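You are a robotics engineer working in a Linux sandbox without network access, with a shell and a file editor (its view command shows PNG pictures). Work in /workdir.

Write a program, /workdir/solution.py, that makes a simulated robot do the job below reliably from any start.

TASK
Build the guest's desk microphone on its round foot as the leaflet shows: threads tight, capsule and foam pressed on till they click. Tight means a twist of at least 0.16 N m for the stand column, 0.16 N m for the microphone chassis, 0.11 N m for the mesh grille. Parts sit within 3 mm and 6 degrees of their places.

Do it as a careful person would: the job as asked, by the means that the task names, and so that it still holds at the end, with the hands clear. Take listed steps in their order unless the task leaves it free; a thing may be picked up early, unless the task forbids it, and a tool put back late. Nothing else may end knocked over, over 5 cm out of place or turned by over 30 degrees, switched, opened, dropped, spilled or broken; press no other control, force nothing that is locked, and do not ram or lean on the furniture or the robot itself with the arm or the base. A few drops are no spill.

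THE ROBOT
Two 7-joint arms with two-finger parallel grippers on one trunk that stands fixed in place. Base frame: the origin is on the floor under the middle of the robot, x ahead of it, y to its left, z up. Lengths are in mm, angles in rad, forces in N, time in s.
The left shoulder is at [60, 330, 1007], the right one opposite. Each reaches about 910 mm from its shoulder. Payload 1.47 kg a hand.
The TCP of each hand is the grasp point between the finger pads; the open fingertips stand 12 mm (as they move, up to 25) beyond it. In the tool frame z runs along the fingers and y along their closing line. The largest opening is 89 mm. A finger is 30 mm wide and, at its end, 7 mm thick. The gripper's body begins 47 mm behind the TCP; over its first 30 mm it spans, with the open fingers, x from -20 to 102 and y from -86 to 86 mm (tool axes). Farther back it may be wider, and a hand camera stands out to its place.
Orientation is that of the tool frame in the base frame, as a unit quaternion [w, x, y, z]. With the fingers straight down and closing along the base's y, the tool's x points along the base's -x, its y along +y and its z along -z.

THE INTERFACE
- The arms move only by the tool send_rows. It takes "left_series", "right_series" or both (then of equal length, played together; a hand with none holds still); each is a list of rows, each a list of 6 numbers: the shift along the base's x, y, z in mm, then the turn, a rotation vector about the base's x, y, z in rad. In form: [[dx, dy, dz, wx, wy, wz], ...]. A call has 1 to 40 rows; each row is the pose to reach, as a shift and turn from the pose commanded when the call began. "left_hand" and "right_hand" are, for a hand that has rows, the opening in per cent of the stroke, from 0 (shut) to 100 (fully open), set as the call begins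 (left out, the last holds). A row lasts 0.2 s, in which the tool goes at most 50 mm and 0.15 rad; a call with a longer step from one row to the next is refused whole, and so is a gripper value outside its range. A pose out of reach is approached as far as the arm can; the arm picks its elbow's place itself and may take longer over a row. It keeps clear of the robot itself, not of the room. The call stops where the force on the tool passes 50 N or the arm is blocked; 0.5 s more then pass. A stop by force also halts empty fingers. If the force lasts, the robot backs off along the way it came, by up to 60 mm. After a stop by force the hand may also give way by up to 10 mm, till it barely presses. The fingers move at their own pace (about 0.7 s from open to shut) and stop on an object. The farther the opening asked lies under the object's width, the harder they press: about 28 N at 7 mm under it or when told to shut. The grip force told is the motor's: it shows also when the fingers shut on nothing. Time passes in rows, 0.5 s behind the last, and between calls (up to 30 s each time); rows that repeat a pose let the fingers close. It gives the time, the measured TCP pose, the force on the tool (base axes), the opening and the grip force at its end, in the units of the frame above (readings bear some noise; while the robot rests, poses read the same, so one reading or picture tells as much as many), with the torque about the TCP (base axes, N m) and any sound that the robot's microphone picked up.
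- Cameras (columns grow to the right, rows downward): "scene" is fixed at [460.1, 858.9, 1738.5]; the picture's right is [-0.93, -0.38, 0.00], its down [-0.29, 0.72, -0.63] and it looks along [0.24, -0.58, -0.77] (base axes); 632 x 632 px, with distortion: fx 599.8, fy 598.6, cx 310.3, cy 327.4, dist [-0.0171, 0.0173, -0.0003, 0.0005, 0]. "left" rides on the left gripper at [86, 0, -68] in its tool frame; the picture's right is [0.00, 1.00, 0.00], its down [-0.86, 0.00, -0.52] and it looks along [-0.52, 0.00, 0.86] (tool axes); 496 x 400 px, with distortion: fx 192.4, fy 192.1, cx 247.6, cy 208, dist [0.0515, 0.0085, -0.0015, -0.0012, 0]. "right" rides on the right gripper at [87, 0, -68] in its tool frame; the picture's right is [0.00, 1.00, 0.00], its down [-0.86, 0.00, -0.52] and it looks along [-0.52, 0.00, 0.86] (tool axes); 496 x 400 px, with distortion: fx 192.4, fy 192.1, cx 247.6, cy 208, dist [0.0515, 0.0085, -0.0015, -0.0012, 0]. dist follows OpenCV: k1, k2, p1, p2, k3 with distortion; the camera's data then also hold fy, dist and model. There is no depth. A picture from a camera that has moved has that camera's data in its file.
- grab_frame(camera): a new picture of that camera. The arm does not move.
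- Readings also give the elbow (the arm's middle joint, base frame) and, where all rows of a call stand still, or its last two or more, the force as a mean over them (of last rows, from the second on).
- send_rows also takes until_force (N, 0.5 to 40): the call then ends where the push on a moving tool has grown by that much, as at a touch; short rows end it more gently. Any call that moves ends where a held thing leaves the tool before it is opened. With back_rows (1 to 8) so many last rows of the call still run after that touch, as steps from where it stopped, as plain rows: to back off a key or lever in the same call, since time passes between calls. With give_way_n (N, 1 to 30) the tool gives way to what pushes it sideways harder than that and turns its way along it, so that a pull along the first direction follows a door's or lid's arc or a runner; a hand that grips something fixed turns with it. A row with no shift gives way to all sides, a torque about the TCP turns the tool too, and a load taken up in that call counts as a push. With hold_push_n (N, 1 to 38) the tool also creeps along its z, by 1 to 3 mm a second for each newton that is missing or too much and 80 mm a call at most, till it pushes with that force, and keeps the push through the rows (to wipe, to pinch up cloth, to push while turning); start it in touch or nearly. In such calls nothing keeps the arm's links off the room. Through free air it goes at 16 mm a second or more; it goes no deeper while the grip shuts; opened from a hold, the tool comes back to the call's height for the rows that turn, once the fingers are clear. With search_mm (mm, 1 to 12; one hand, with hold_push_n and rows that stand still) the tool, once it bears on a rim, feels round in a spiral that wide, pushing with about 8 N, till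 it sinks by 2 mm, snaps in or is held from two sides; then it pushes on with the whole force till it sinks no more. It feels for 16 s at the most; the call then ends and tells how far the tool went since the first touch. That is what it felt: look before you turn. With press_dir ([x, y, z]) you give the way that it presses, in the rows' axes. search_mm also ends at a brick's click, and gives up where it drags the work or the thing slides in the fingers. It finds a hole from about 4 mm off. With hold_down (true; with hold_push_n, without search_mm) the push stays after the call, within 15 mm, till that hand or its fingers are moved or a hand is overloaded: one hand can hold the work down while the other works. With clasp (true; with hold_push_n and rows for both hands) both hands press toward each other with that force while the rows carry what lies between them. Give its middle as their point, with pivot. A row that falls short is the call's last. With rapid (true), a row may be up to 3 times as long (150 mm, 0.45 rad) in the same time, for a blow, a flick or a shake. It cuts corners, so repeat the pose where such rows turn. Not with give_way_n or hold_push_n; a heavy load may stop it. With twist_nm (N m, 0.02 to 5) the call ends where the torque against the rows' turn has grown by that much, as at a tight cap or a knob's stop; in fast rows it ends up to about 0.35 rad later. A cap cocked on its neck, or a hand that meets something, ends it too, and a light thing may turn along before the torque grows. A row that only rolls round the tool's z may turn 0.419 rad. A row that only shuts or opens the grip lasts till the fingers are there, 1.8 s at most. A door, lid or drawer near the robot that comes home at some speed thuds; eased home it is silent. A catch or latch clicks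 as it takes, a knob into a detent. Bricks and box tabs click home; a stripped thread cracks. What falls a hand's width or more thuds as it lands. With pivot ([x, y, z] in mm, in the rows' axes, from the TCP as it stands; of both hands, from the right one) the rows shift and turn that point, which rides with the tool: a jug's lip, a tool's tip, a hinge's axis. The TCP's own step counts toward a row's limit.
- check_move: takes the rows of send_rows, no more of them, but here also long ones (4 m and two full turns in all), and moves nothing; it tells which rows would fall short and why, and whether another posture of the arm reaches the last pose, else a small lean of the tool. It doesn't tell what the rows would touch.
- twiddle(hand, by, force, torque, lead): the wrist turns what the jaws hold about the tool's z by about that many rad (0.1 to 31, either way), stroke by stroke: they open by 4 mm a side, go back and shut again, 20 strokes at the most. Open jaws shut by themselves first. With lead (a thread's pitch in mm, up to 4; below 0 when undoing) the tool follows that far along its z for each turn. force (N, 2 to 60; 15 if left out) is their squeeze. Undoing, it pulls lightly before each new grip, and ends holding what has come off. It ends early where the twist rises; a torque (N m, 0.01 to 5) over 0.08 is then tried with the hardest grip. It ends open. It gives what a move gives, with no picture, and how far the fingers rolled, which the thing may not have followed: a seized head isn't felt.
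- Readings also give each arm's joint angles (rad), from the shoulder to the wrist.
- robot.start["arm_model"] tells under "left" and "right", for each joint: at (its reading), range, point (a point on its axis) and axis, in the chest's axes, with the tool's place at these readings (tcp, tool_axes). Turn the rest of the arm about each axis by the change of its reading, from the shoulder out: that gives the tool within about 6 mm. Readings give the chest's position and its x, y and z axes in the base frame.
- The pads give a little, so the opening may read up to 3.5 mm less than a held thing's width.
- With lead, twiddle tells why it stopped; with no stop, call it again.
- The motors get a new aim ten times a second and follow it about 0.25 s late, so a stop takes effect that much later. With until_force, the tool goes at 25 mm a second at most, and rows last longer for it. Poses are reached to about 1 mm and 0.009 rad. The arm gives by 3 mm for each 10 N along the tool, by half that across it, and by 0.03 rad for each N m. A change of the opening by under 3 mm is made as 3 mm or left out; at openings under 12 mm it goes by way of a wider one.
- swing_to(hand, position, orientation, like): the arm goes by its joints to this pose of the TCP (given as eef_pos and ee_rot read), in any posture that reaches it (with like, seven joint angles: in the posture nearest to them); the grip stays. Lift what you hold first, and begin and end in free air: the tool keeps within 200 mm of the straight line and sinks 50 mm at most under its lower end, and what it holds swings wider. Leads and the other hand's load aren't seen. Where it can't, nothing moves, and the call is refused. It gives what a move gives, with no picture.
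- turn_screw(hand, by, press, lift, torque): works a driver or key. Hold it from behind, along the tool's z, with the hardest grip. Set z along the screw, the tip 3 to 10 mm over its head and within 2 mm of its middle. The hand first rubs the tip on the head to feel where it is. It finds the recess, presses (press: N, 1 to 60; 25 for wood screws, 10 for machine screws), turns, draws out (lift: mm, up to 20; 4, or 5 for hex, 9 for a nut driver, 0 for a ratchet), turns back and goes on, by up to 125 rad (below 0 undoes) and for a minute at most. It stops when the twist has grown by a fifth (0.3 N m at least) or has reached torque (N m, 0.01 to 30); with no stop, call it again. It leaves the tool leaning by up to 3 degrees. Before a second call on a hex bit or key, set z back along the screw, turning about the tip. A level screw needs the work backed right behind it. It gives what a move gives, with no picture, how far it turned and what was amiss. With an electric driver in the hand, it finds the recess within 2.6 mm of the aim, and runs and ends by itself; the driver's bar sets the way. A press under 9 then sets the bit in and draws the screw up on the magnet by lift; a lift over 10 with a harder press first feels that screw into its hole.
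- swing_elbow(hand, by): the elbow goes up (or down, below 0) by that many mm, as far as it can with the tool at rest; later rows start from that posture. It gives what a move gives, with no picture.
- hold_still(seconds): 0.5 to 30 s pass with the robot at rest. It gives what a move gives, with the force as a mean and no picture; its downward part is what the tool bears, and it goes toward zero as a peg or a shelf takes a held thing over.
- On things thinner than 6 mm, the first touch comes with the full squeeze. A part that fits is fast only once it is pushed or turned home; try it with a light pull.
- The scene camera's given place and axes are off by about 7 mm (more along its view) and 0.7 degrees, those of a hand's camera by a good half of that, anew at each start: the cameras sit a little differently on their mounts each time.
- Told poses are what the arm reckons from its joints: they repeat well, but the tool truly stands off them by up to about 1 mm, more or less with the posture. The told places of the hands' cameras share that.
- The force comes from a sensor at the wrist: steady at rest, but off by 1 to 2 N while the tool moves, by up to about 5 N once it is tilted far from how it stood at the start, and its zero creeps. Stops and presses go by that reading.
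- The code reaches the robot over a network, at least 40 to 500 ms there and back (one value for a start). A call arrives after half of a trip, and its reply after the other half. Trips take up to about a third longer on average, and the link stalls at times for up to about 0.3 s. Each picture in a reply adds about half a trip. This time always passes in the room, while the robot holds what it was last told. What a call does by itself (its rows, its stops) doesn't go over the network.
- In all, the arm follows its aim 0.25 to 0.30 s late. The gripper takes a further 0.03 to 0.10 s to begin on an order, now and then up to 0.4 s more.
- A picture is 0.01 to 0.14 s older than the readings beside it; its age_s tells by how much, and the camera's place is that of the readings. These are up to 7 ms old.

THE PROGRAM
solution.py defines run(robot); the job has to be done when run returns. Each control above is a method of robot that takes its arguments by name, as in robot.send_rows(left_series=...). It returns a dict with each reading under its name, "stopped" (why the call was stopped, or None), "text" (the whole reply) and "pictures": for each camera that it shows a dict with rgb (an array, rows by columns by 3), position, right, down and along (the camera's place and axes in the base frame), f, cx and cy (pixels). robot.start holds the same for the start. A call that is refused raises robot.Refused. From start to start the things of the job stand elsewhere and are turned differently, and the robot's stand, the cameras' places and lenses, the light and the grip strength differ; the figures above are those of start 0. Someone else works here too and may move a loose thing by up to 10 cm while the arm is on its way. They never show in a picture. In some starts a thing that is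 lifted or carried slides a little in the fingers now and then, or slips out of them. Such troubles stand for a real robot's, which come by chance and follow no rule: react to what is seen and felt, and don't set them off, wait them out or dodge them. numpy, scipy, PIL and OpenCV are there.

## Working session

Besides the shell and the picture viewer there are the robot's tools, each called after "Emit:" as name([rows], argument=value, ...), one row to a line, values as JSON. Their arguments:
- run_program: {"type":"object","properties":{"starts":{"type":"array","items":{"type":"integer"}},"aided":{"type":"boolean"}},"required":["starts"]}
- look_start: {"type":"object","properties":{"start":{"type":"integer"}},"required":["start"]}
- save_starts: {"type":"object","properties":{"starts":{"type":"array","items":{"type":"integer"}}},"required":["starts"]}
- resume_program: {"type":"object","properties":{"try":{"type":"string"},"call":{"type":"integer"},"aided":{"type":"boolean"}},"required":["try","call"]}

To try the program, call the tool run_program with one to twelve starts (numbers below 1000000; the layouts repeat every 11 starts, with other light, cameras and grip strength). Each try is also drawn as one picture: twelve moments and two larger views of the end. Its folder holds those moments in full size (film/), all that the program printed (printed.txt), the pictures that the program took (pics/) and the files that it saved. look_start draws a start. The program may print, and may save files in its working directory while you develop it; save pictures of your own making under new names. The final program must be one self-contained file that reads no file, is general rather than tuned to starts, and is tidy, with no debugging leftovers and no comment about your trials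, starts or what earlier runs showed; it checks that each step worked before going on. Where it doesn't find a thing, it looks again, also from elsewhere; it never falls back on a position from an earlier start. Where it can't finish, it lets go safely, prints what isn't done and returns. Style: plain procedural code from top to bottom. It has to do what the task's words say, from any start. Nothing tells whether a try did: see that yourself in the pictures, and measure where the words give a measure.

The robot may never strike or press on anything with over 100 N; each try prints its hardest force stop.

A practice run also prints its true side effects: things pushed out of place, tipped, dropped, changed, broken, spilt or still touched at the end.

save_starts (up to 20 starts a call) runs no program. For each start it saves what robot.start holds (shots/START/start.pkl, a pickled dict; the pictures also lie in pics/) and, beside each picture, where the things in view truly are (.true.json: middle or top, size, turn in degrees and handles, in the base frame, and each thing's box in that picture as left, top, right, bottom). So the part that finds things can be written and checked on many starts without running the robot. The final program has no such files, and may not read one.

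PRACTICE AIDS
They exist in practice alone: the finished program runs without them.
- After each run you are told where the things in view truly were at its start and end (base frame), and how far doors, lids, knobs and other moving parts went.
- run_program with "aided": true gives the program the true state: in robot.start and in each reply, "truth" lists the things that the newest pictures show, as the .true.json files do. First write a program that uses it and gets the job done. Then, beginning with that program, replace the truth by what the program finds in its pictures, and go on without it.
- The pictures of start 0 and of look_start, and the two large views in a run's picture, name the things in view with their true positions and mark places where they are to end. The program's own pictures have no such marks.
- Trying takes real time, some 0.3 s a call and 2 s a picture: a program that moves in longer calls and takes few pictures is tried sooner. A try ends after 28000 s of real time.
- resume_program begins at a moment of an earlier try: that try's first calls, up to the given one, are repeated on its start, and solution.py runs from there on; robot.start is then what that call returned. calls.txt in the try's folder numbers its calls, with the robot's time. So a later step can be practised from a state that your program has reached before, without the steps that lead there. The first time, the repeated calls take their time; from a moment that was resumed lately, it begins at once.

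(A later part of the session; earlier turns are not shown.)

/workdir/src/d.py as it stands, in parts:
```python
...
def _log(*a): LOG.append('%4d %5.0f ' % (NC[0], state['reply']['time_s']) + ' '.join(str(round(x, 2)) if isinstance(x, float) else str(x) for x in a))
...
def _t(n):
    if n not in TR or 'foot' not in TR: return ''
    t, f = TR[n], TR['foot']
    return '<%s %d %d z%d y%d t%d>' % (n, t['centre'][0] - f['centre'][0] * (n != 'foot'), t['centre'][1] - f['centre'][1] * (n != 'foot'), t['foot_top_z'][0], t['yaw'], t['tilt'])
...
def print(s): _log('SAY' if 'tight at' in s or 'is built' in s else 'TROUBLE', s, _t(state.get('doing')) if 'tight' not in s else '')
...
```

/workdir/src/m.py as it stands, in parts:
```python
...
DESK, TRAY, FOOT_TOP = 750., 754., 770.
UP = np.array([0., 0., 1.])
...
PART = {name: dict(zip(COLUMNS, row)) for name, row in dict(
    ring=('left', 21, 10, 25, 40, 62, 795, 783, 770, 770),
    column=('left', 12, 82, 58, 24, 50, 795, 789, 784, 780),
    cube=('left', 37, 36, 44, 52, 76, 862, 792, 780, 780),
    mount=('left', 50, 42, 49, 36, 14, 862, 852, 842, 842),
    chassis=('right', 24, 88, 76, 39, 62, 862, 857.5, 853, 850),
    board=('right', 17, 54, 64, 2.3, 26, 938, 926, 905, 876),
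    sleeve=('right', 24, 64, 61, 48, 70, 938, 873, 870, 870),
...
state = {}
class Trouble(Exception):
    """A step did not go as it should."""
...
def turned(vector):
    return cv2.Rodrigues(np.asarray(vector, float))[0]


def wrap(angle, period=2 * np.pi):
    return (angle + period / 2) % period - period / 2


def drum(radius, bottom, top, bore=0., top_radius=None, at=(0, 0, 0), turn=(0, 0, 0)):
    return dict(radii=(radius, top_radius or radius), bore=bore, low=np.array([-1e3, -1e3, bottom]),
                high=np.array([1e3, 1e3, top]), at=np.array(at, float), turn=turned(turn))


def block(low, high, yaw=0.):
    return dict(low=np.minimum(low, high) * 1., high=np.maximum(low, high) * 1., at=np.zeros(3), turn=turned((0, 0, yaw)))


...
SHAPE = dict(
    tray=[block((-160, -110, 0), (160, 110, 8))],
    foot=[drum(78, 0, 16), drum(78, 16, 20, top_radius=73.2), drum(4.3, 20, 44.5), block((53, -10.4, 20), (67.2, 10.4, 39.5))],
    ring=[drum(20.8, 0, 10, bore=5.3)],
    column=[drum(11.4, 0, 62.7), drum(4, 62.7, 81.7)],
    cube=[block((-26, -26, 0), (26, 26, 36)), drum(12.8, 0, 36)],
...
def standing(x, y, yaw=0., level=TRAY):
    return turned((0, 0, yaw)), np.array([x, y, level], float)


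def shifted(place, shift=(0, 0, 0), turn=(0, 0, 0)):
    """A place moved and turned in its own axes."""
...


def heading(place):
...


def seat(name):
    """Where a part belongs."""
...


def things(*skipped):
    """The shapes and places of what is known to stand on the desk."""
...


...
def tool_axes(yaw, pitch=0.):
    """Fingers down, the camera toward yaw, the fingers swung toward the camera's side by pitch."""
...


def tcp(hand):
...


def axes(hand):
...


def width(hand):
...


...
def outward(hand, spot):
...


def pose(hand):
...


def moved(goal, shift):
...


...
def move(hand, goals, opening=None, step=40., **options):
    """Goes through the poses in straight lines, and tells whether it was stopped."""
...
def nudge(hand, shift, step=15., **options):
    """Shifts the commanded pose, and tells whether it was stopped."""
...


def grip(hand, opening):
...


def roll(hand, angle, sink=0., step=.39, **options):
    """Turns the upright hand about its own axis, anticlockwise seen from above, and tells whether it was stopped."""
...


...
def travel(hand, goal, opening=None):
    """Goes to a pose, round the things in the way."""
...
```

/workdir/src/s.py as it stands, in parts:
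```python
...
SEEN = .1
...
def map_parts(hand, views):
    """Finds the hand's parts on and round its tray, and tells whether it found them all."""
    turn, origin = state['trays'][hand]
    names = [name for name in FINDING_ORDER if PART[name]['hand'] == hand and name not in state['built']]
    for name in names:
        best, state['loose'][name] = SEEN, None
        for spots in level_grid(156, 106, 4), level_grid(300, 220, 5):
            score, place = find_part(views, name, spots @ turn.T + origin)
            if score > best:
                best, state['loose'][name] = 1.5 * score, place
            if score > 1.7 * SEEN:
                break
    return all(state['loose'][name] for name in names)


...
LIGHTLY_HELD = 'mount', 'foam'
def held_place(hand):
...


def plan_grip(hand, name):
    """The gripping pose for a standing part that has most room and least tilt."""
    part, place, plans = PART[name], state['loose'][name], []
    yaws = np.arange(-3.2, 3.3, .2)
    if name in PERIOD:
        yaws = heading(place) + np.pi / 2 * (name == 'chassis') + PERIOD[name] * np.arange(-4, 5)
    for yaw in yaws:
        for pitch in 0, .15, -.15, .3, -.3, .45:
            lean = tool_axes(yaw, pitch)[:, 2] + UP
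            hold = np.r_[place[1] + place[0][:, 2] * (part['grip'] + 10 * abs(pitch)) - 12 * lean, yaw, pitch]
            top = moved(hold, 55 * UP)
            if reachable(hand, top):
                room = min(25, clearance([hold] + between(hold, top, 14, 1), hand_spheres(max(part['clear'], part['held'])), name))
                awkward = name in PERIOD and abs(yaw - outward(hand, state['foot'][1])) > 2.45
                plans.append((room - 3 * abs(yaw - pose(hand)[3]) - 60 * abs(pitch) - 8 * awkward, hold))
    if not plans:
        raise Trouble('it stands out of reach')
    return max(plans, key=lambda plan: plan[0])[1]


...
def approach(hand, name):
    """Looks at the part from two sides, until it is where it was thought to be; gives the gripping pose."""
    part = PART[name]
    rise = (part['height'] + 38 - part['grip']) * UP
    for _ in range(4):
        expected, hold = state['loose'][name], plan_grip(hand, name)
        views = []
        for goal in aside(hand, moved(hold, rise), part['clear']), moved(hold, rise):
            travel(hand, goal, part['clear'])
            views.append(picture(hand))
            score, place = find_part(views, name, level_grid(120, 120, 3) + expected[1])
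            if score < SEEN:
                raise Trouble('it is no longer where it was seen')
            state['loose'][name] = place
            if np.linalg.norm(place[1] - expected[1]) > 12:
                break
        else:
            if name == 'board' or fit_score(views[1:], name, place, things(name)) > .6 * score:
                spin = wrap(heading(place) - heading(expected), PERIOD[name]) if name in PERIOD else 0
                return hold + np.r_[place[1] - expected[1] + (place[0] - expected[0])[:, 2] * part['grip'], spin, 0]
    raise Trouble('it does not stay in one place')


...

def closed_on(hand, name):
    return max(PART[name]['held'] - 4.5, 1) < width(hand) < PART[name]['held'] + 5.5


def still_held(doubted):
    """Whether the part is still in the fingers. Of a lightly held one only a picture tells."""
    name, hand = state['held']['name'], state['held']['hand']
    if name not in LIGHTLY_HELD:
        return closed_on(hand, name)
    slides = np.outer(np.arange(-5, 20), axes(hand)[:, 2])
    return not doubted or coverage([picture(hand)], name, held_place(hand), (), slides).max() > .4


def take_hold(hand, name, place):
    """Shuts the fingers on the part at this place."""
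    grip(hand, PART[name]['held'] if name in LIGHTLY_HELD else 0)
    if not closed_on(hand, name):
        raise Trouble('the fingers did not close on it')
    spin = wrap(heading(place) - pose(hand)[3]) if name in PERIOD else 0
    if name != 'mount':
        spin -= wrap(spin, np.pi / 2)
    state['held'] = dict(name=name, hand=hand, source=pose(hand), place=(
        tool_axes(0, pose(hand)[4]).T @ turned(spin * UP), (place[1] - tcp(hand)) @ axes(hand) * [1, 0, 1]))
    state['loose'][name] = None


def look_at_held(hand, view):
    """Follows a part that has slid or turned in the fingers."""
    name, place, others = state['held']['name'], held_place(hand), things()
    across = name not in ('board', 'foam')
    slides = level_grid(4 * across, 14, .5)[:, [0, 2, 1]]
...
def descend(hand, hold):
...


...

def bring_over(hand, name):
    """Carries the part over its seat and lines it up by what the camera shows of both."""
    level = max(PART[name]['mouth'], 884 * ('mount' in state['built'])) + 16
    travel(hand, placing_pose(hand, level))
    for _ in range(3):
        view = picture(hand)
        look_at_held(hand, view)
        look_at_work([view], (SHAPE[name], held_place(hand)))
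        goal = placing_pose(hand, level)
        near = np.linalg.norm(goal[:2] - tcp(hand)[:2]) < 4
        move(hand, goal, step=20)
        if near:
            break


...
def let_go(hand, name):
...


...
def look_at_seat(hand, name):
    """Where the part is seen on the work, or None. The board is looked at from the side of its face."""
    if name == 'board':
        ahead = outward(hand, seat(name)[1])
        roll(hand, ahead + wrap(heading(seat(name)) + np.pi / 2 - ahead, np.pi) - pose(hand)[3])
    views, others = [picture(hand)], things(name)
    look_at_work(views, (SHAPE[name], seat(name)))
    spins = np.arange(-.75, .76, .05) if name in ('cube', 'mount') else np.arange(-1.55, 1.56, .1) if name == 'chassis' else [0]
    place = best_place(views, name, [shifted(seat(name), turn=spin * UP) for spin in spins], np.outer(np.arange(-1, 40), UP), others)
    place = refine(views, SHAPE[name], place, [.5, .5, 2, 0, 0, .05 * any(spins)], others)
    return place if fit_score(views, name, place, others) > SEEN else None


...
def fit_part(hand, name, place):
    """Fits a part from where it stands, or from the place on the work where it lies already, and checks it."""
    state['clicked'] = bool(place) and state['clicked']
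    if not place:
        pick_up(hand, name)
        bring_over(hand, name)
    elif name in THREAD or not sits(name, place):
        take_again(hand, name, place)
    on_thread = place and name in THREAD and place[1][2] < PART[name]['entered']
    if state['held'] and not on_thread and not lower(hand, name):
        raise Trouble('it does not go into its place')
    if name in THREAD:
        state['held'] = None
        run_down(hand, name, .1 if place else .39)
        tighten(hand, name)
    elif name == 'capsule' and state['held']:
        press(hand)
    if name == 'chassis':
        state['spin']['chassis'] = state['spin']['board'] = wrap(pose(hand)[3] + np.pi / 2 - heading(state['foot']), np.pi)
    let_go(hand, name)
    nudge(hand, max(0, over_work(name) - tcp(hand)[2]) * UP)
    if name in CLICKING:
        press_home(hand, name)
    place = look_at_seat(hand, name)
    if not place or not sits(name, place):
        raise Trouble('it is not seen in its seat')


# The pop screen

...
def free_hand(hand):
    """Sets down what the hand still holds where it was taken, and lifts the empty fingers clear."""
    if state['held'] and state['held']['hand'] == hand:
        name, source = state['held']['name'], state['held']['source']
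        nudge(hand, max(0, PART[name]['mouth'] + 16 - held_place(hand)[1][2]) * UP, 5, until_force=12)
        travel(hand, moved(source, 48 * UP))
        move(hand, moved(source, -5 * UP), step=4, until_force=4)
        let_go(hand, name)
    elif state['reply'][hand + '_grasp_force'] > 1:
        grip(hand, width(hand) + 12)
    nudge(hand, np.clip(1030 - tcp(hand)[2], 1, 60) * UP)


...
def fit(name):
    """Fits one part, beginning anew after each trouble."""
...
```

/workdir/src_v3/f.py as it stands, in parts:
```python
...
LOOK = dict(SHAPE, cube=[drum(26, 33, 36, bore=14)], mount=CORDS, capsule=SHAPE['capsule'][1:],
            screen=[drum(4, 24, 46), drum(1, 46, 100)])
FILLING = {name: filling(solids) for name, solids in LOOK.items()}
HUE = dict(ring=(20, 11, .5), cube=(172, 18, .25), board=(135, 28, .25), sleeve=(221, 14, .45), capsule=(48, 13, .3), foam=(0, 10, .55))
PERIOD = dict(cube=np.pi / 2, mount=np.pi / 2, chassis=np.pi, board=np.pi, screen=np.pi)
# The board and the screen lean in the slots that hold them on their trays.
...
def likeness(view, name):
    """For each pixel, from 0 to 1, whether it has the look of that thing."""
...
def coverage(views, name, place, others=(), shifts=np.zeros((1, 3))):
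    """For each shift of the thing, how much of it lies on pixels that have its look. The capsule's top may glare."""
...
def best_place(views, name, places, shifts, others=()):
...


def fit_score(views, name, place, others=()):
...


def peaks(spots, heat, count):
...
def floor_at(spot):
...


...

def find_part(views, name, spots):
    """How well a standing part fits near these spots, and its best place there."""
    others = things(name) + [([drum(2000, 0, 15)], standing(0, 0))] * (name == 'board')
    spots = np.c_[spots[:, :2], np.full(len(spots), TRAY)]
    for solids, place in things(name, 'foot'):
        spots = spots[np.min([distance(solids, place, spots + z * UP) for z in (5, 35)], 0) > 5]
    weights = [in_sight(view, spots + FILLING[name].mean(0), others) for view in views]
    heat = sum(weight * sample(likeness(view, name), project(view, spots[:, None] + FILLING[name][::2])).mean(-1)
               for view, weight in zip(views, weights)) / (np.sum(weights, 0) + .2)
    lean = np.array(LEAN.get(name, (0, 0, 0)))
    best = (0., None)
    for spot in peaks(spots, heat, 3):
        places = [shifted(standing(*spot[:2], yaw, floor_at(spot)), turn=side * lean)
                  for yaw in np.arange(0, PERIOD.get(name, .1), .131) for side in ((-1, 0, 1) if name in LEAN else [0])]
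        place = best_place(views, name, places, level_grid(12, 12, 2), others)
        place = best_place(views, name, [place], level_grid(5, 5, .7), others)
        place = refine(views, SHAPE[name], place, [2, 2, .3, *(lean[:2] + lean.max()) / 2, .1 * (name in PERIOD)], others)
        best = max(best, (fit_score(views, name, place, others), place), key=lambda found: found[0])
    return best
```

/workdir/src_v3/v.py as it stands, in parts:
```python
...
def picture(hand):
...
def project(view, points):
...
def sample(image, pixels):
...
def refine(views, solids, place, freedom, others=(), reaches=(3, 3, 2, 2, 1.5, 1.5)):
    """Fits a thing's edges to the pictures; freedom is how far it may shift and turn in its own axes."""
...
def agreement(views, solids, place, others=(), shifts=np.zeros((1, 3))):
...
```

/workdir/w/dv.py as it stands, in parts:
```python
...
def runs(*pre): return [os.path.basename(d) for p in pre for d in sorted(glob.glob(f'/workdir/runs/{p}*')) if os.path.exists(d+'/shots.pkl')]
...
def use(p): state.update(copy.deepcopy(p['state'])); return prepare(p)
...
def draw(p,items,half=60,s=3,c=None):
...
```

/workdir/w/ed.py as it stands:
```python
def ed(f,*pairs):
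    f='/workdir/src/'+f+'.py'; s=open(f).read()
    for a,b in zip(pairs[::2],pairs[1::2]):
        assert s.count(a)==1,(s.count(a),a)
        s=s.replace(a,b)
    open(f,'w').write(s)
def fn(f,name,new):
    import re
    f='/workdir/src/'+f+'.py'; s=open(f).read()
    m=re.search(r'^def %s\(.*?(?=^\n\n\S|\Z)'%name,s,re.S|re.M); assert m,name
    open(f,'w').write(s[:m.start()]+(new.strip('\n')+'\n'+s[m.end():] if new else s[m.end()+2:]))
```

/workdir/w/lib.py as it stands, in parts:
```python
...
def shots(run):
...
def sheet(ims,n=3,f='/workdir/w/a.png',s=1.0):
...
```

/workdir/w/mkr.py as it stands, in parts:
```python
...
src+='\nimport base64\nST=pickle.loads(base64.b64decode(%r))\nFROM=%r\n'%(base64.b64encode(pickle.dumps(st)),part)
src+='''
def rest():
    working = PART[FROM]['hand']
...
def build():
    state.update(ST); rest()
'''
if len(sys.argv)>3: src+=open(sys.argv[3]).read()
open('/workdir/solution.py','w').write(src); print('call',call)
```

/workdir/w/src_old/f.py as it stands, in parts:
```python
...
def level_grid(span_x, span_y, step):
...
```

```bash
cd /workdir/w; cat > t20.py <<'E'
from dv import *
ims=[]
for r in ['027_start55','027_start51','027_start58']:
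    S=shots(r)
    for n in 'chassis',:
        p=[q for q in S if q['tag']=='bring_over' and q['state']['held']['name']==n][0]; use(p); h=p['hand']
        state['reply']={h+'_eef_pos':p['tcp'],h+'_ee_rot':np.roll(Rotation.from_matrix(p['axes']).as_quat(),1),h+'_grip_width':p['width']}
        ims.append(draw(p,[(n,held_place(h))],75,3)); look_at_held(h,p); print(r,state['held']['place'][1],state['mount'][h]*[1,1,1,57,57,57])
        ims.append(draw(p,[(n,held_place(h))],75,3))
sheet(ims[::2]+ims[1::2],3)
E
python3 t20.py; cd ..; for n in ring column chassis sleeve capsule grille; do echo $n $(for d in runs/027*; do awk "/===== $n/{p=1} p&&/ held /{print; exit}" $d/log.txt | sed 's/.*\] \[//; s/\]//' | awk '{print $3}'; done); done
```

```text
027_start55 [-0.02  0.   73.55] [-1.97 -0.36  2.33  0.37 -0.13 -0.11]
027_start51 [ 0.34 -0.   76.83] [ 1.9   4.43  2.36  0.   -0.12 -0.04]
027_start58 [ 0.56 -0.   75.04] [-2.3  -2.67  3.45  0.12 -0.12 -0.07]
ring -0.5 0. 0.2 -0.4 -0. -0.7 -0.8 -0. -0.7 -0.1
column -0.5 0.8 0.7 0.2 0.3 0.9 2.1 1.6 1.2 -0.1
chassis -1.3 0.3 -0.5 0.7 . 0.8 2. -1.1 3.3 1.5
sleeve -1.2 0.8 1.3 1. 0.3 0.5 0.5 0.7
capsule -1.3 -2. 1.5 1.2 -1.2 0.4 0.8 0.2
grille -3.2 -0.7 -0.9 -0.9 -1. -1.4 -1.1 -0.8
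```

View /workdir/w/a.png

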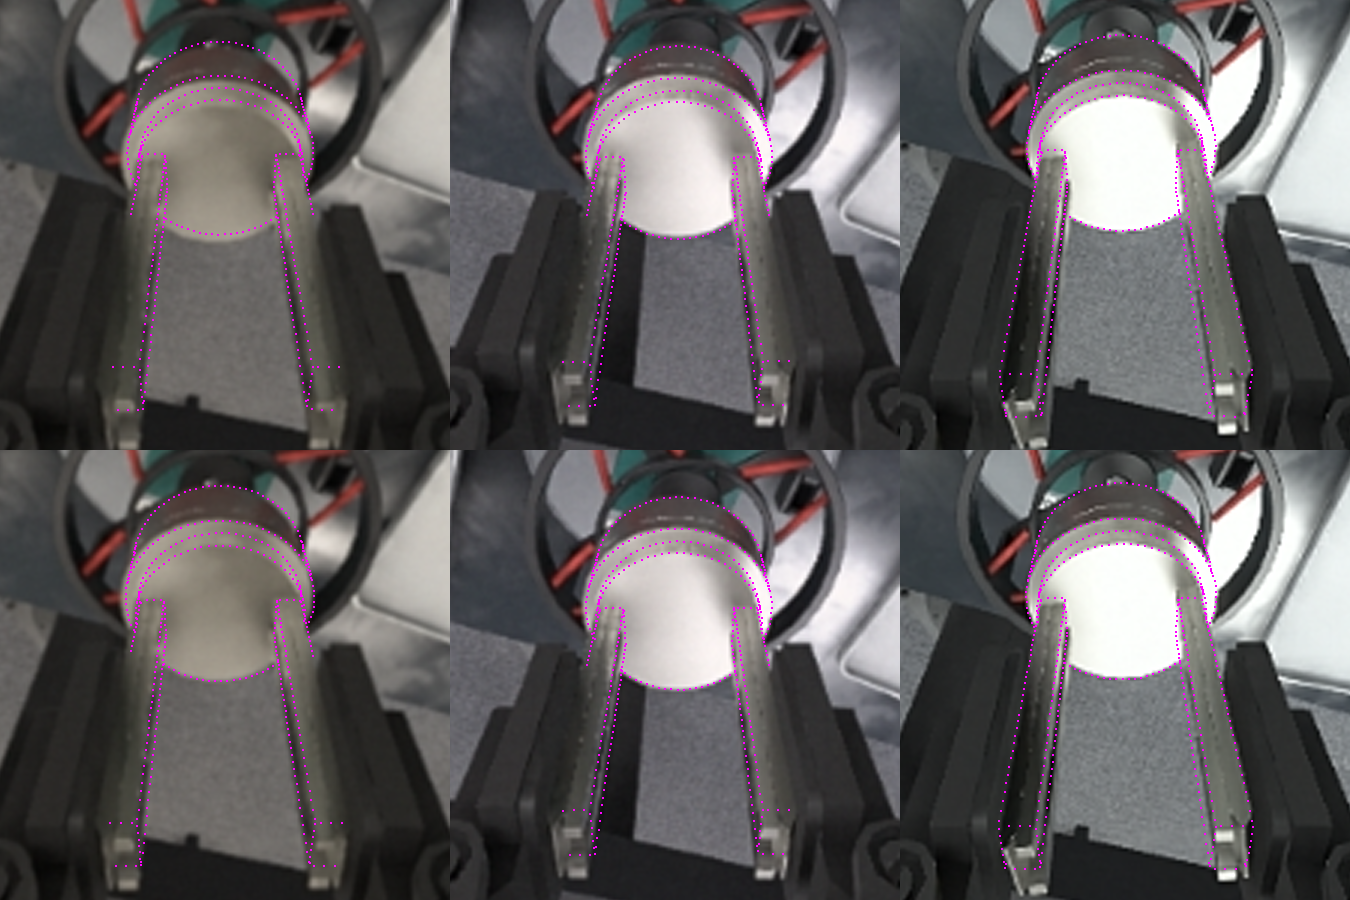

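```bash
cd /workdir
cd w; cat > t23.py <<'E'
from dv import *
S=shots('027_start52'); ims=[]
for k in 42,43,48,49,50,51:
    p=S[k]; use(p); c=project(p,np.array([S[48]['truth']['board']['centre']]))[0]
    print(k,p['tag'],p['truth']['board'] if k==48 else '')
    ims.append(draw(p,[([drum(.5,0,1)],standing(*S[48]['truth']['board']['centre'][:2],0,762))],60,3.5,c=c))
sheet(ims,3)
E
python3 t23.py; grep -h -i -E "slip|left the tool" ../runs/01[56]*/printed.txt | cut -c1-120 | head
```

```text
42 approach 
43 approach 
48 approach {'name': 'preamp board', 'centre': [551.0, -328.0, 762.0], 'size': [31.0, 2.0, 54.0], 'yaw': -92.0, 'tilt': 105, 'foot_top_z': [754.0, 770.0]}
49 approach 
50 approach 
51 approach 
   ! lift ['stopped in row 4 (right hand): the held thing left the tool; the commanded pose is now the'] [591.1, -311.8,
   ! travel ['stopped in row 4 (right hand): the held thing left the tool; the commanded pose is now the'] [610.7, -106.
   ! lift ['stopped in row 5 (right hand): the held thing left the tool; the commanded pose is now the'] [606.9, -354.6,
```

View /workdir/w/a.png

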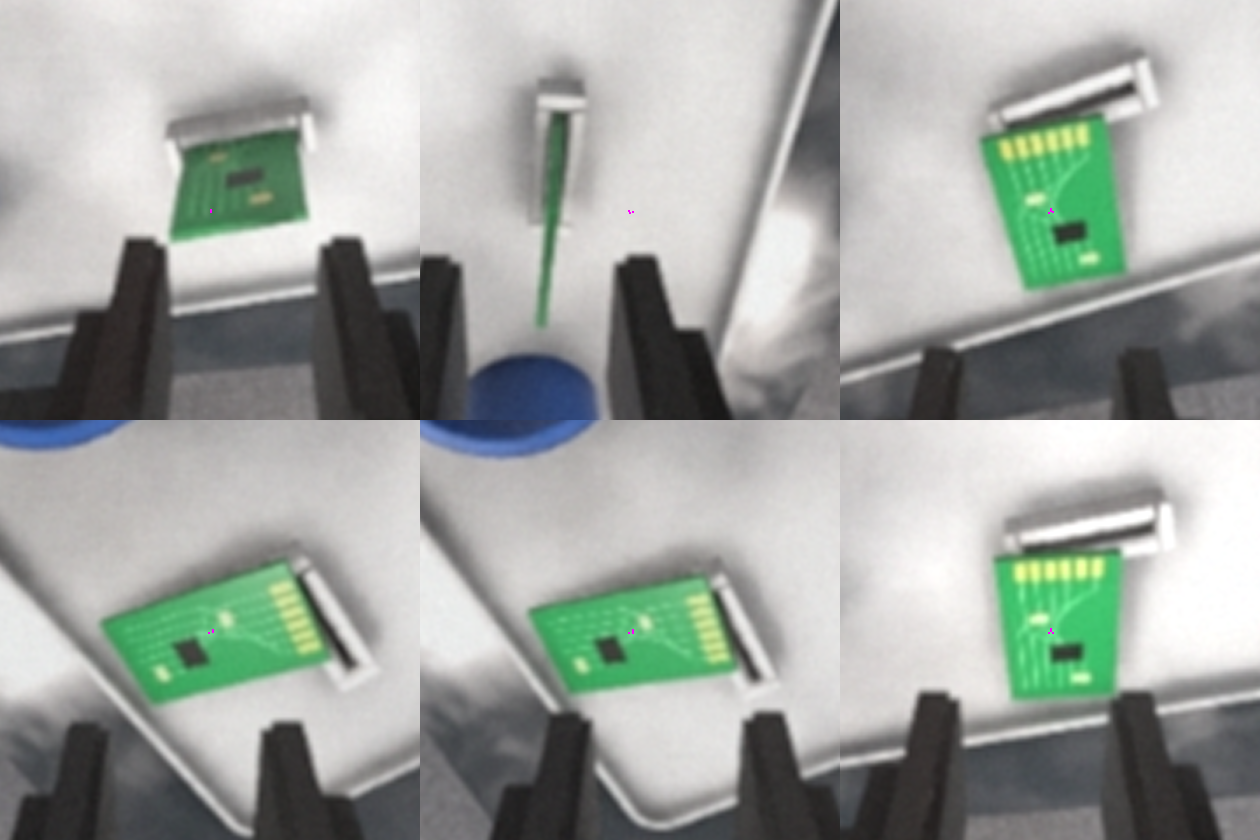

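```bash
cd /workdir; cp -r src src_v4; cd w; cat > e1.py <<'E'
from ed import *
# differential slide, safe rise, chassis spin
fn('s','closed_on','''
def closed_on(hand, size):
    return max(size - 4.5, 1) < width(hand) < size + 5.5
''')
ed('s', "        return closed_on(hand, name)\n", "        return closed_on(hand, state['held']['size'])\n")
fn('s','take_hold','''
def take_hold(hand, name, place):
    """Shuts the fingers on the standing part at this place."""
    size = PART[name]['held']
    grip(hand, size if name in LIGHTLY_HELD else 0)
    if not closed_on(hand, size):
        raise Trouble('the fingers did not close on it')
    spin = wrap(heading(place) - pose(hand)[3]) if name in PERIOD else 0
    if name != 'mount':
        spin -= wrap(spin, np.pi / 2)
    turn, origin = tool_axes(0, pose(hand)[4]).T @ turned(spin * UP), (place[1] - tcp(hand)) @ axes(hand) * [1, 0, 1]
    state['held'] = dict(name=name, hand=hand, size=size, source=pose(hand), place=(turn, origin), bias=None)
    state['loose'][name] = None
    if name != 'screen':
        turn, seen = see_held(hand, picture(hand), (turn, origin))
        state['held'].update(place=(turn, np.r_[seen[:2], origin[2]]), bias=(seen - origin) * UP)
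''')
fn('s','look_at_held','''
def see_held(hand, view, expected):
    """The place of the held part in the tool's axes, as the picture shows it."""
    name, place, others = state['held']['name'], (axes(hand) @ expected[0], tcp(hand) + axes(hand) @ expected[1]), things()
    across = name not in ('board', 'foam')
    slides = level_grid(4 * across, 14, .5)[:, [0, 2, 1]]
    shifts, spins = slides @ axes(hand).T, (0, -.05, .05, -.1, .1) if name in ('cube', 'mount', 'chassis') else [0]
    places = [shifted(place, turn=spin * UP) for spin in spins]
    scores = np.array([agreement([view], SHAPE[name], p, others, shifts) + .3 * coverage([view], name, p, others, shifts)
                       - np.abs(slides) @ [.02, 0, .004] - .2 * abs(spin) for p, spin in zip(places, spins)])
    which, where = np.unravel_index(scores.argmax(), scores.shape)
    freedom = np.abs(expected[0].T) @ [.3 * across, .2 * (name == 'mount'), 3]
    turn, origin = refine([view], SHAPE[name], (places[which][0], place[1] + shifts[where]),
                          [*freedom, 0, 0, .03 * any(spins)], others, (2, 1.5, 1.5))
    if np.linalg.norm(origin - place[1]) > 12 or fit_score([view], name, (turn, origin), others) < SEEN / 2:
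        raise Trouble('it does not sit well in the fingers')
    return axes(hand).T @ turn, (origin - tcp(hand)) @ axes(hand)


def look_at_held(hand, view):
    """Follows a part that has slid or turned in the fingers, against how it looked when it was gripped."""
    (turn, origin), bias = state['held']['place'], state['held']['bias']
    if bias is not None:
        turn, seen = see_held(hand, view, (turn, origin + bias))
        state['held']['place'] = turn, seen - bias
''')
ed('s', '''def bring_over(hand, name):
    """Carries the part over its seat and lines it up by what the camera shows of both."""
    level = max(PART[name]['mouth'], 884 * ('mount' in state['built'])) + 16
''', '''def carrying_level(name):
    """The level at which a part's underside passes over the work."""
    return max(PART[name]['mouth'], 884 * (name == 'chassis')) + 16


def bring_over(hand, name):
    """Carries the part over its seat and lines it up by what the camera shows of both."""
    level = carrying_level(name)
''',
"max(0, PART[name]['mouth'] + 16 - held_place(hand)[1][2])", "max(0, carrying_level(name) - held_place(hand)[1][2])",
'''    if name == 'chassis':
        state['spin']['chassis'] = state['spin']['board'] = wrap(pose(hand)[3] + np.pi / 2 - heading(state['foot']), np.pi)
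''', '',
'''        raise Trouble('it is not seen in its seat')
''', '''        raise Trouble('it is not seen in its seat')
    if name == 'chassis':
        state['spin']['chassis'] = state['spin']['board'] = wrap(heading(place) - heading(state['foot']), np.pi)
''')
ed('m', "64, 2.3, 26, 938", "64, 2.3, 50, 938")
open('/workdir/src/f.py','a').write('''

def lies(place):
    return place[0][2, 2] < .5


def find_fallen_board(views, spots):
    """How well the board fits lying near these spots, flat or propped up at one end, and its best place there."""
    others, spots, best = things('board'), np.c_[spots[:, :2], np.full(len(spots), TRAY + 3)], (0., None)
    heat = np.max([sample(likeness(view, 'board'), project(view, spots[:, None] + level_grid(20, 20, 8))).mean(-1) for view in views], 0)
    for spot in peaks(spots, heat, 3):
        middles = [shifted(standing(*spot[:2], yaw, floor_at(spot) + 1 + 27 * abs(slope)), turn=(np.pi / 2 + slope, 0, 0))
                   for yaw in np.arange(0, np.pi, .131) for slope in (-.26, 0, .26)]
        place = best_place(views, 'board', [shifted(middle, -27 * UP) for middle in middles], level_grid(20, 20, 2), others)
        for _ in range(2):
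            place = refine(views, SHAPE['board'], place, [3, 3, 3, .1, .1, .1], others)
        ends = place, shifted(place, 54 * UP, (0, np.pi, 0))
        place = max(ends, key=lambda end: coverage(views, 'contacts', end, others)[0])
        best = max(best, (fit_score(views, 'board', place, others), place), key=lambda found: found[0])
    return best
''')
ed('f', "screen=[drum(4, 24, 46), drum(1, 46, 100)])", "screen=[drum(4, 24, 46), drum(1, 46, 100)], contacts=[block((-11, -1, 1.5), (11, 1, 6.5))])",
 "capsule=(48, 13, .3), foam=(0, 10, .55))", "capsule=(48, 13, .3),\n           foam=(0, 10, .55), contacts=(75, 35, .2))")
E
python3 e1.py; cat > t24.py <<'E'
from dv import *
def show(V,tag):
    for p in V: use(p)
    t=V[-1]['truth']['board']; state['loose']['board']=None
    spots=level_grid(120,120,3)+t['centre']
    t0=time.time(); a,pa=find_part(V,'board',spots); b,pb=find_fallen_board(V,spots)
    e=None
    if pb and t['tilt']>45: e=(pb[1]+27*pb[0][:,2]-t['centre'], pb[0][:,2], [coverage(V,'contacts',q)[0].round(2) for q in (pb,shifted(pb,54*UP,(0,np.pi,0)))])
    o=things('board')+[([drum(2000,0,15)],standing(0,0))]
    print(tag,len(V),'t',t['tilt'],'stand %.2f (%.2f %.2f) lie %.2f'%(a,*((agreement(V,SHAPE['board'],pa,o)[0],coverage(V,'board',pa,o)[0]) if pa else (0,0)),b),e or '')
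S=shots('027_start52')
for k in [44,45,46,47],[48],[48,49],[50],[50,51],[68,69,70,71]: show([S[i] for i in k],'52')
for r in runs('027'):
    S=shots(r); show(S[4:8],r[-2:])
    V=[p for p in S if p['tag']=='approach' and p['state'].get('doing')=='board'][:2]
    if V: show(V[:1],r[-2:]); show(V,r[-2:])
E
python3 t24.py
```

```text
52 4 t 105 stand 0.14 (0.19 0.73) lie 0.49 (array([-0.51, -2.45,  1.63]), array([-0.95,  0.04, -0.3 ]), [np.float64(0.83), np.float64(0.0)])
52 1 t 105 stand 0.42 (0.54 0.78) lie 0.60 (array([-0.99, -2.44,  0.4 ]), array([-0.96,  0.04, -0.28]), [np.float64(0.9), np.float64(0.0)])
52 2 t 105 stand 0.23 (0.33 0.72) lie 0.62 (array([-0.9 , -2.44,  0.46]), array([-0.96,  0.04, -0.28]), [np.float64(0.9), np.float64(0.0)])
52 1 t 105 stand 0.39 (0.45 0.88) lie 0.49 (array([-2.25, -6.18, -6.38]), array([-0.98,  0.16, -0.1 ]), [np.float64(0.89), np.float64(0.0)])
52 2 t 105 stand 0.21 (0.30 0.71) lie 0.63 (array([-0.96, -2.66,  0.25]), array([-0.96,  0.04, -0.27]), [np.float64(0.88), np.float64(0.0)])
52 4 t 105 stand 0.14 (0.23 0.62) lie 0.41 (array([ 1.53, -2.3 , -0.46]), array([-0.99,  0.02, -0.15]), [np.float64(0.82), np.float64(0.0)])
45 4 t 3 stand 0.17 (0.41 0.42) lie 0.04 
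45 1 t 3 stand 0.55 (0.67 0.82) lie 0.27 
45 2 t 3 stand 0.55 (0.67 0.83) lie 0.11 
46 4 t 3 stand 0.14 (0.45 0.32) lie 0.04 
46 1 t 3 stand 0.50 (0.71 0.70) lie 0.26 
46 2 t 3 stand 0.54 (0.66 0.81) lie 0.09 
48 4 t 3 stand 0.19 (0.43 0.45) lie 0.03 
48 1 t 3 stand 0.50 (0.72 0.69) lie 0.29 
48 2 t 3 stand 0.60 (0.73 0.83) lie 0.13 
49 4 t 3 stand 0.23 (0.56 0.41) lie 0.04 
49 1 t 3 stand 0.56 (0.72 0.77) lie 0.28 
49 2 t 3 stand 0.55 (0.70 0.78) lie 0.12 
51 4 t 3 stand 0.17 (0.51 0.34) lie 0.03 
51 1 t 3 stand 0.56 (0.74 0.76) lie 0.26 
51 2 t 3 stand 0.62 (0.74 0.84) lie 0.11 
52 4 t 3 stand 0.11 (0.53 0.21) lie 0.02 
52 1 t 3 stand 0.54 (0.70 0.77) lie 0.25 
52 2 t 3 stand 0.49 (0.70 0.70) lie 0.10 
53 4 t 3 stand 0.09 (0.49 0.19) lie 0.03 
53 1 t 3 stand 0.55 (0.71 0.78) lie 0.17 
53 2 t 3 stand 0.44 (0.66 0.66) lie 0.08 
54 4 t 3 stand 0.19 (0.48 0.40) lie 0.04 
54 1 t 3 stand 0.55 (0.73 0.76) lie 0.27 
54 2 t 3 stand 0.53 (0.69 0.76) lie 0.08 
55 4 t 3 stand 0.10 (0.50 0.20) lie 0.03 
58 4 t 3 stand 0.16 (0.49 0.33) lie 0.02 
58 1 t 3 stand 0.57 (0.70 0.82) lie 0.21 
58 2 t 3 stand 0.64 (0.73 0.88) lie 0.09 
```

```bash
cd /workdir/w; cat > e1.py <<'E'
from ed import *
ed('f', '''def find_part(views, name, spots):
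    """How well a standing''', '''def find_standing(views, name, spots):
    """How well a standing''',
'''        best = max(best, (fit_score(views, 'board', place, others), place), key=lambda found: found[0])
    return best
''', '''        if coverage(views, 'contacts', place, others)[0] > .3:
            best = max(best, (fit_score(views, 'board', place, others), place), key=lambda found: found[0])
    return best


def find_part(views, name, spots):
    best = find_standing(views, name, spots)
    return max(best, find_fallen_board(views, spots), key=lambda found: found[0]) if name == 'board' else best
''')
ed('s', '''        best, state['loose'][name] = SEEN, None
        for spots in level_grid(156, 106, 4), level_grid(300, 220, 5):
            score, place = find_part(views, name, spots @ turn.T + origin)
            if score > best:
''', '''        best, state['loose'][name] = 0, None
        for spots, least in (level_grid(156, 106, 4), SEEN / 2), (level_grid(300, 220, 5), SEEN):
            score, place = find_part(views, name, spots @ turn.T + origin)
            if score > max(best, least):
''',
'''def plan_grip(hand, name):
    """The gripping pose for a standing part that has most room and least tilt."""
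    part, place, plans = PART[name], state['loose'][name], []
''', '''def edge_grip(hand, place):
    """The pose that takes the fallen board by its long edges, with the camera toward its upper end if the wrist allows."""
    way = place[0][:, 2]
    ahead = outward(hand, place[1])
    yaw, pitch = ahead + wrap(np.arctan2(way[1], way[0]) - ahead), np.arcsin(way[2])
    if abs(yaw - ahead) > 2.5:
        yaw, pitch = ahead + wrap(yaw + np.pi - ahead), -pitch
    return np.r_[place[1] + 35 * way - 17 * tool_axes(yaw, pitch)[:, 2], yaw, pitch]


def plan_grip(hand, name):
    """The gripping pose that has most room and least tilt."""
    part, place, plans = PART[name], state['loose'][name], []
    if lies(place):
        return edge_grip(hand, place)
''',
'''            if np.linalg.norm(place[1] - expected[1]) > 12:
                break
        else:
''', '''            if np.linalg.norm(place[1] - expected[1]) > 12 or lies(place) != lies(expected):
                break
        else:
            if lies(place):
                return edge_grip(hand, place)
''')
fn('s','pick_up','''
def pick_up_fallen_board(hand, hold):
    """Takes the board by its edges and swings the hand level, so that the contacts point down; tells whether it did.

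    A board that lies the wrong way round for the wrist is only turned round and laid down again."""
    move(hand, moved(hold, 25 * UP), 43)
    move(hand, hold, step=1.5, until_force=3)
    grip(hand, 0)
    (turn, origin), state['loose']['board'] = state['loose']['board'], None
    place = np.round(axes(hand).T @ turn), ((origin - tcp(hand)) @ axes(hand) * [1, 0, 1]).clip(None, [50, 0, 23])
    state['held'] = dict(name='board', hand=hand, size=31, source=pose(hand), place=place, bias=None)
    move(hand, moved(hold, 30 * UP), step=10)
    if place[0][0, 2] < 0:
        ahead = outward(hand, hold)
        move(hand, np.r_[tcp(hand), hold[3] - 2.5 * np.sign(hold[3] - ahead), 0])
        nudge(hand, -45 * UP, 2, until_force=3)
        state['loose']['board'] = held_place(hand)
        let_go(hand, 'board')
        nudge(hand, 30 * UP)
        return False
    before = np.r_[seat('board')[1][:2] - [30, 0], 1000, wrap(heading(seat('board')) + np.pi / 2, np.pi), 0]
    travel(hand, before)
    move(hand, before + [0, 0, 0, 0, np.pi / 2])
    return True


def pick_up(hand, name):
    for _ in range(3):
        hold = approach(hand, name)
        if not lies(state['loose'][name]):
            move(hand, np.r_[hold[:2], tcp(hand)[2] - 8, hold[3:]])
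            descend(hand, hold)
            take_hold(hand, name, state['loose'][name])
            move(hand, moved(pose(hand), 48 * UP), step=10)
            if name in LIGHTLY_HELD:
                look_at_held(hand, picture(hand))
            return
        if pick_up_fallen_board(hand, hold):
            return
    raise Trouble('it cannot be turned the right way round')
''')
ed('s', '''        roll(hand, ahead + wrap(heading(seat(name)) + np.pi / 2 - ahead, np.pi) - pose(hand)[3])
''', '''        move(hand, [*seat(name)[1][:2], tcp(hand)[2] + 5, ahead + wrap(heading(seat(name)) + np.pi / 2 - ahead, np.pi), 0])
''')
s=open('mkr.py').read().replace("    state.update(ST); rest()","    state.update(ST)\n    if LOST: state['loose'][FROM] = None\n    rest()").replace("src+='''\ndef rest","import os\nsrc+='LOST=%r\\n'%bool(os.environ.get('LOST'))\nsrc+='''\ndef rest")
open('mkr.py','w').write(s)
E
python3 e1.py; cat > x8.py <<'E'
def rest():
    h = 'right'
    nudge(h, 60 * UP)
    fit('board'); _log('NOTE', _t('board'))
E
cd ..; LOST=1 python3 w/mkr.py 027_start52 board w/x8.py; awk '$1>=285 && $1<=288' runs/027_start52/log.txt | cut -c1-130
```

```text
call 278
 285   469    . pick_up/take_hold/grip r 1 [ 577.5 -339.   818.2] F [-2.  -0.7 -0.7] -0.04 w 2.3 q [0.9 1.1 0.8] <board -12 -382 z
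 285   470 hold board 2.3 [-1.4  0. ] [ 0.7  0.  64.2] [ 0.4 -2.8  0.   0.3]
 286   470    . fit_part/pick_up/move r 5 [ 578.2 -338.7  865.6] F [ 0.  -0.8 -0.8] -0.02 w 0.0 q [0.8 1.1 0.9] <board -38 -373 z7
 287   472    . move/let_go/grip r 1 [ 578.1 -338.6  865.6] F [ 0.2 -0.7 -0.7] -0.02 w 26.0 q [0.8 1.1 0.9] <board -38 -373 z754 y
 287   473 TROUBLE The board: it slipped out of the fingers. <board -38 -373 z754 y-92 t105>
 288   473    . fit/free_hand/nudge r 5 [ 577.8 -338.6  925.7] F [-0.1 -0.3 -1.1] -0.01 w 26.0 q [0.7 1.3 0.9] <board -38 -373 z75
```

Emit:
resume_program(try="027_start52", call=287, aided=true)

```text
start 52: the program ran to its end; ended at 856 s after 142 calls; force stops 0; side effects: none; picture: runs/028_start52/film.png
truly, at the start (base frame, mm): damper ring middle [570.0, 240.0, 759.0], turned -95.0 degrees; logo cube middle [589.0, 449.0, 772.0], turned -95.0 degrees; shock mount middle [680.0, 400.0, 775.0], turned -95.0 degrees; preamp board middle [576.0, -337.0, 781.0], turned -85.0 degrees; body sleeve middle [565.0, -238.0, 786.0], turned -85.0 degrees; pop screen middle [684.0, 222.0, 868.0], turned -95.0 degrees; stand column middle [579.0, 344.0, 795.0], turned -95.0 degrees; microphone chassis middle [556.0, -138.0, 798.0], turned -85.0 degrees; microphone capsule middle [656.0, -129.0, 769.0], turned -85.0 degrees; mesh grille middle [665.0, -229.0, 779.0], turned -85.0 degrees; foam windscreen middle [674.0, -328.0, 781.0], turned -85.0 degrees; microphone parts tray middle [615.0, -233.0, 758.0], turned -85.0 degrees; round stand foot middle [670.0, 50.0, 772.0], turned -90.0 degrees; host boom swivel middle [814.0, -137.0, 847.0], turned to -0.0 degrees (shut 0.0, open 40.0)
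truly, at the end (base frame, mm): damper ring middle [590.0, 46.0, 775.0], turned -33.0 degrees; logo cube middle [590.0, 44.0, 798.0], turned -90.0 degrees; shock mount middle [589.0, 45.0, 863.0], turned -91.0 degrees; preamp board middle [534.0, -323.0, 761.0], turned 52.0 degrees; body sleeve middle [568.0, -238.0, 786.0], turned -84.0 degrees; pop screen middle [684.0, 223.0, 868.0], turned -95.0 degrees; stand column middle [589.0, 45.0, 821.0], turned -138.0 degrees; microphone chassis middle [589.0, 45.0, 894.0], turned -91.0 degrees; microphone capsule middle [657.0, -128.0, 769.0], turned -84.0 degrees; mesh grille middle [667.0, -228.0, 779.0], turned -84.0 degrees; foam windscreen middle [677.0, -327.0, 781.0], turned -84.0 degrees; stand parts tray middle [635.0, 344.0, 762.0], turned -95.0 degrees; microphone parts tray middle [617.0, -233.0, 758.0], turned -84.0 degrees; guest fader middle [640.0, -585.0, 788.0], slid to 60.0 (shut 0.0, open 60.0); round stand foot middle [589.0, 45.0, 772.0], turned -92.0 degrees; guest mute button middle [672.0, -585.0, 783.0], slid to -0.0 (shut 0.0, open 2.0)
truly, parts that move: host boom swivel turns from 0 (shut) to 40 (open) degrees: -0 at the start, -0 to -0 on the way, -0 at the end; guest boom swivel turns from 0 (shut) to 40 (open) degrees: -0 at the start, -0 to -0 on the way, -0 at the end; guest fader slides from 0 (shut) to 60 (open) mm: 60 at the start, 60 to 60 on the way, 60 at the end; guest mute button slides from 0 (shut) to 2 (open) mm: -0 at the start, -0 to -0 on the way, -0 at the end; host fader slides from 0 (shut) to 60 (open) mm: 60 at the start, 60 to 60 on the way, 60 at the end; dial turns from 0 (shut) to 355 (open) degrees: 0 at the start, 0 to 0 on the way, 0 at the end
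```

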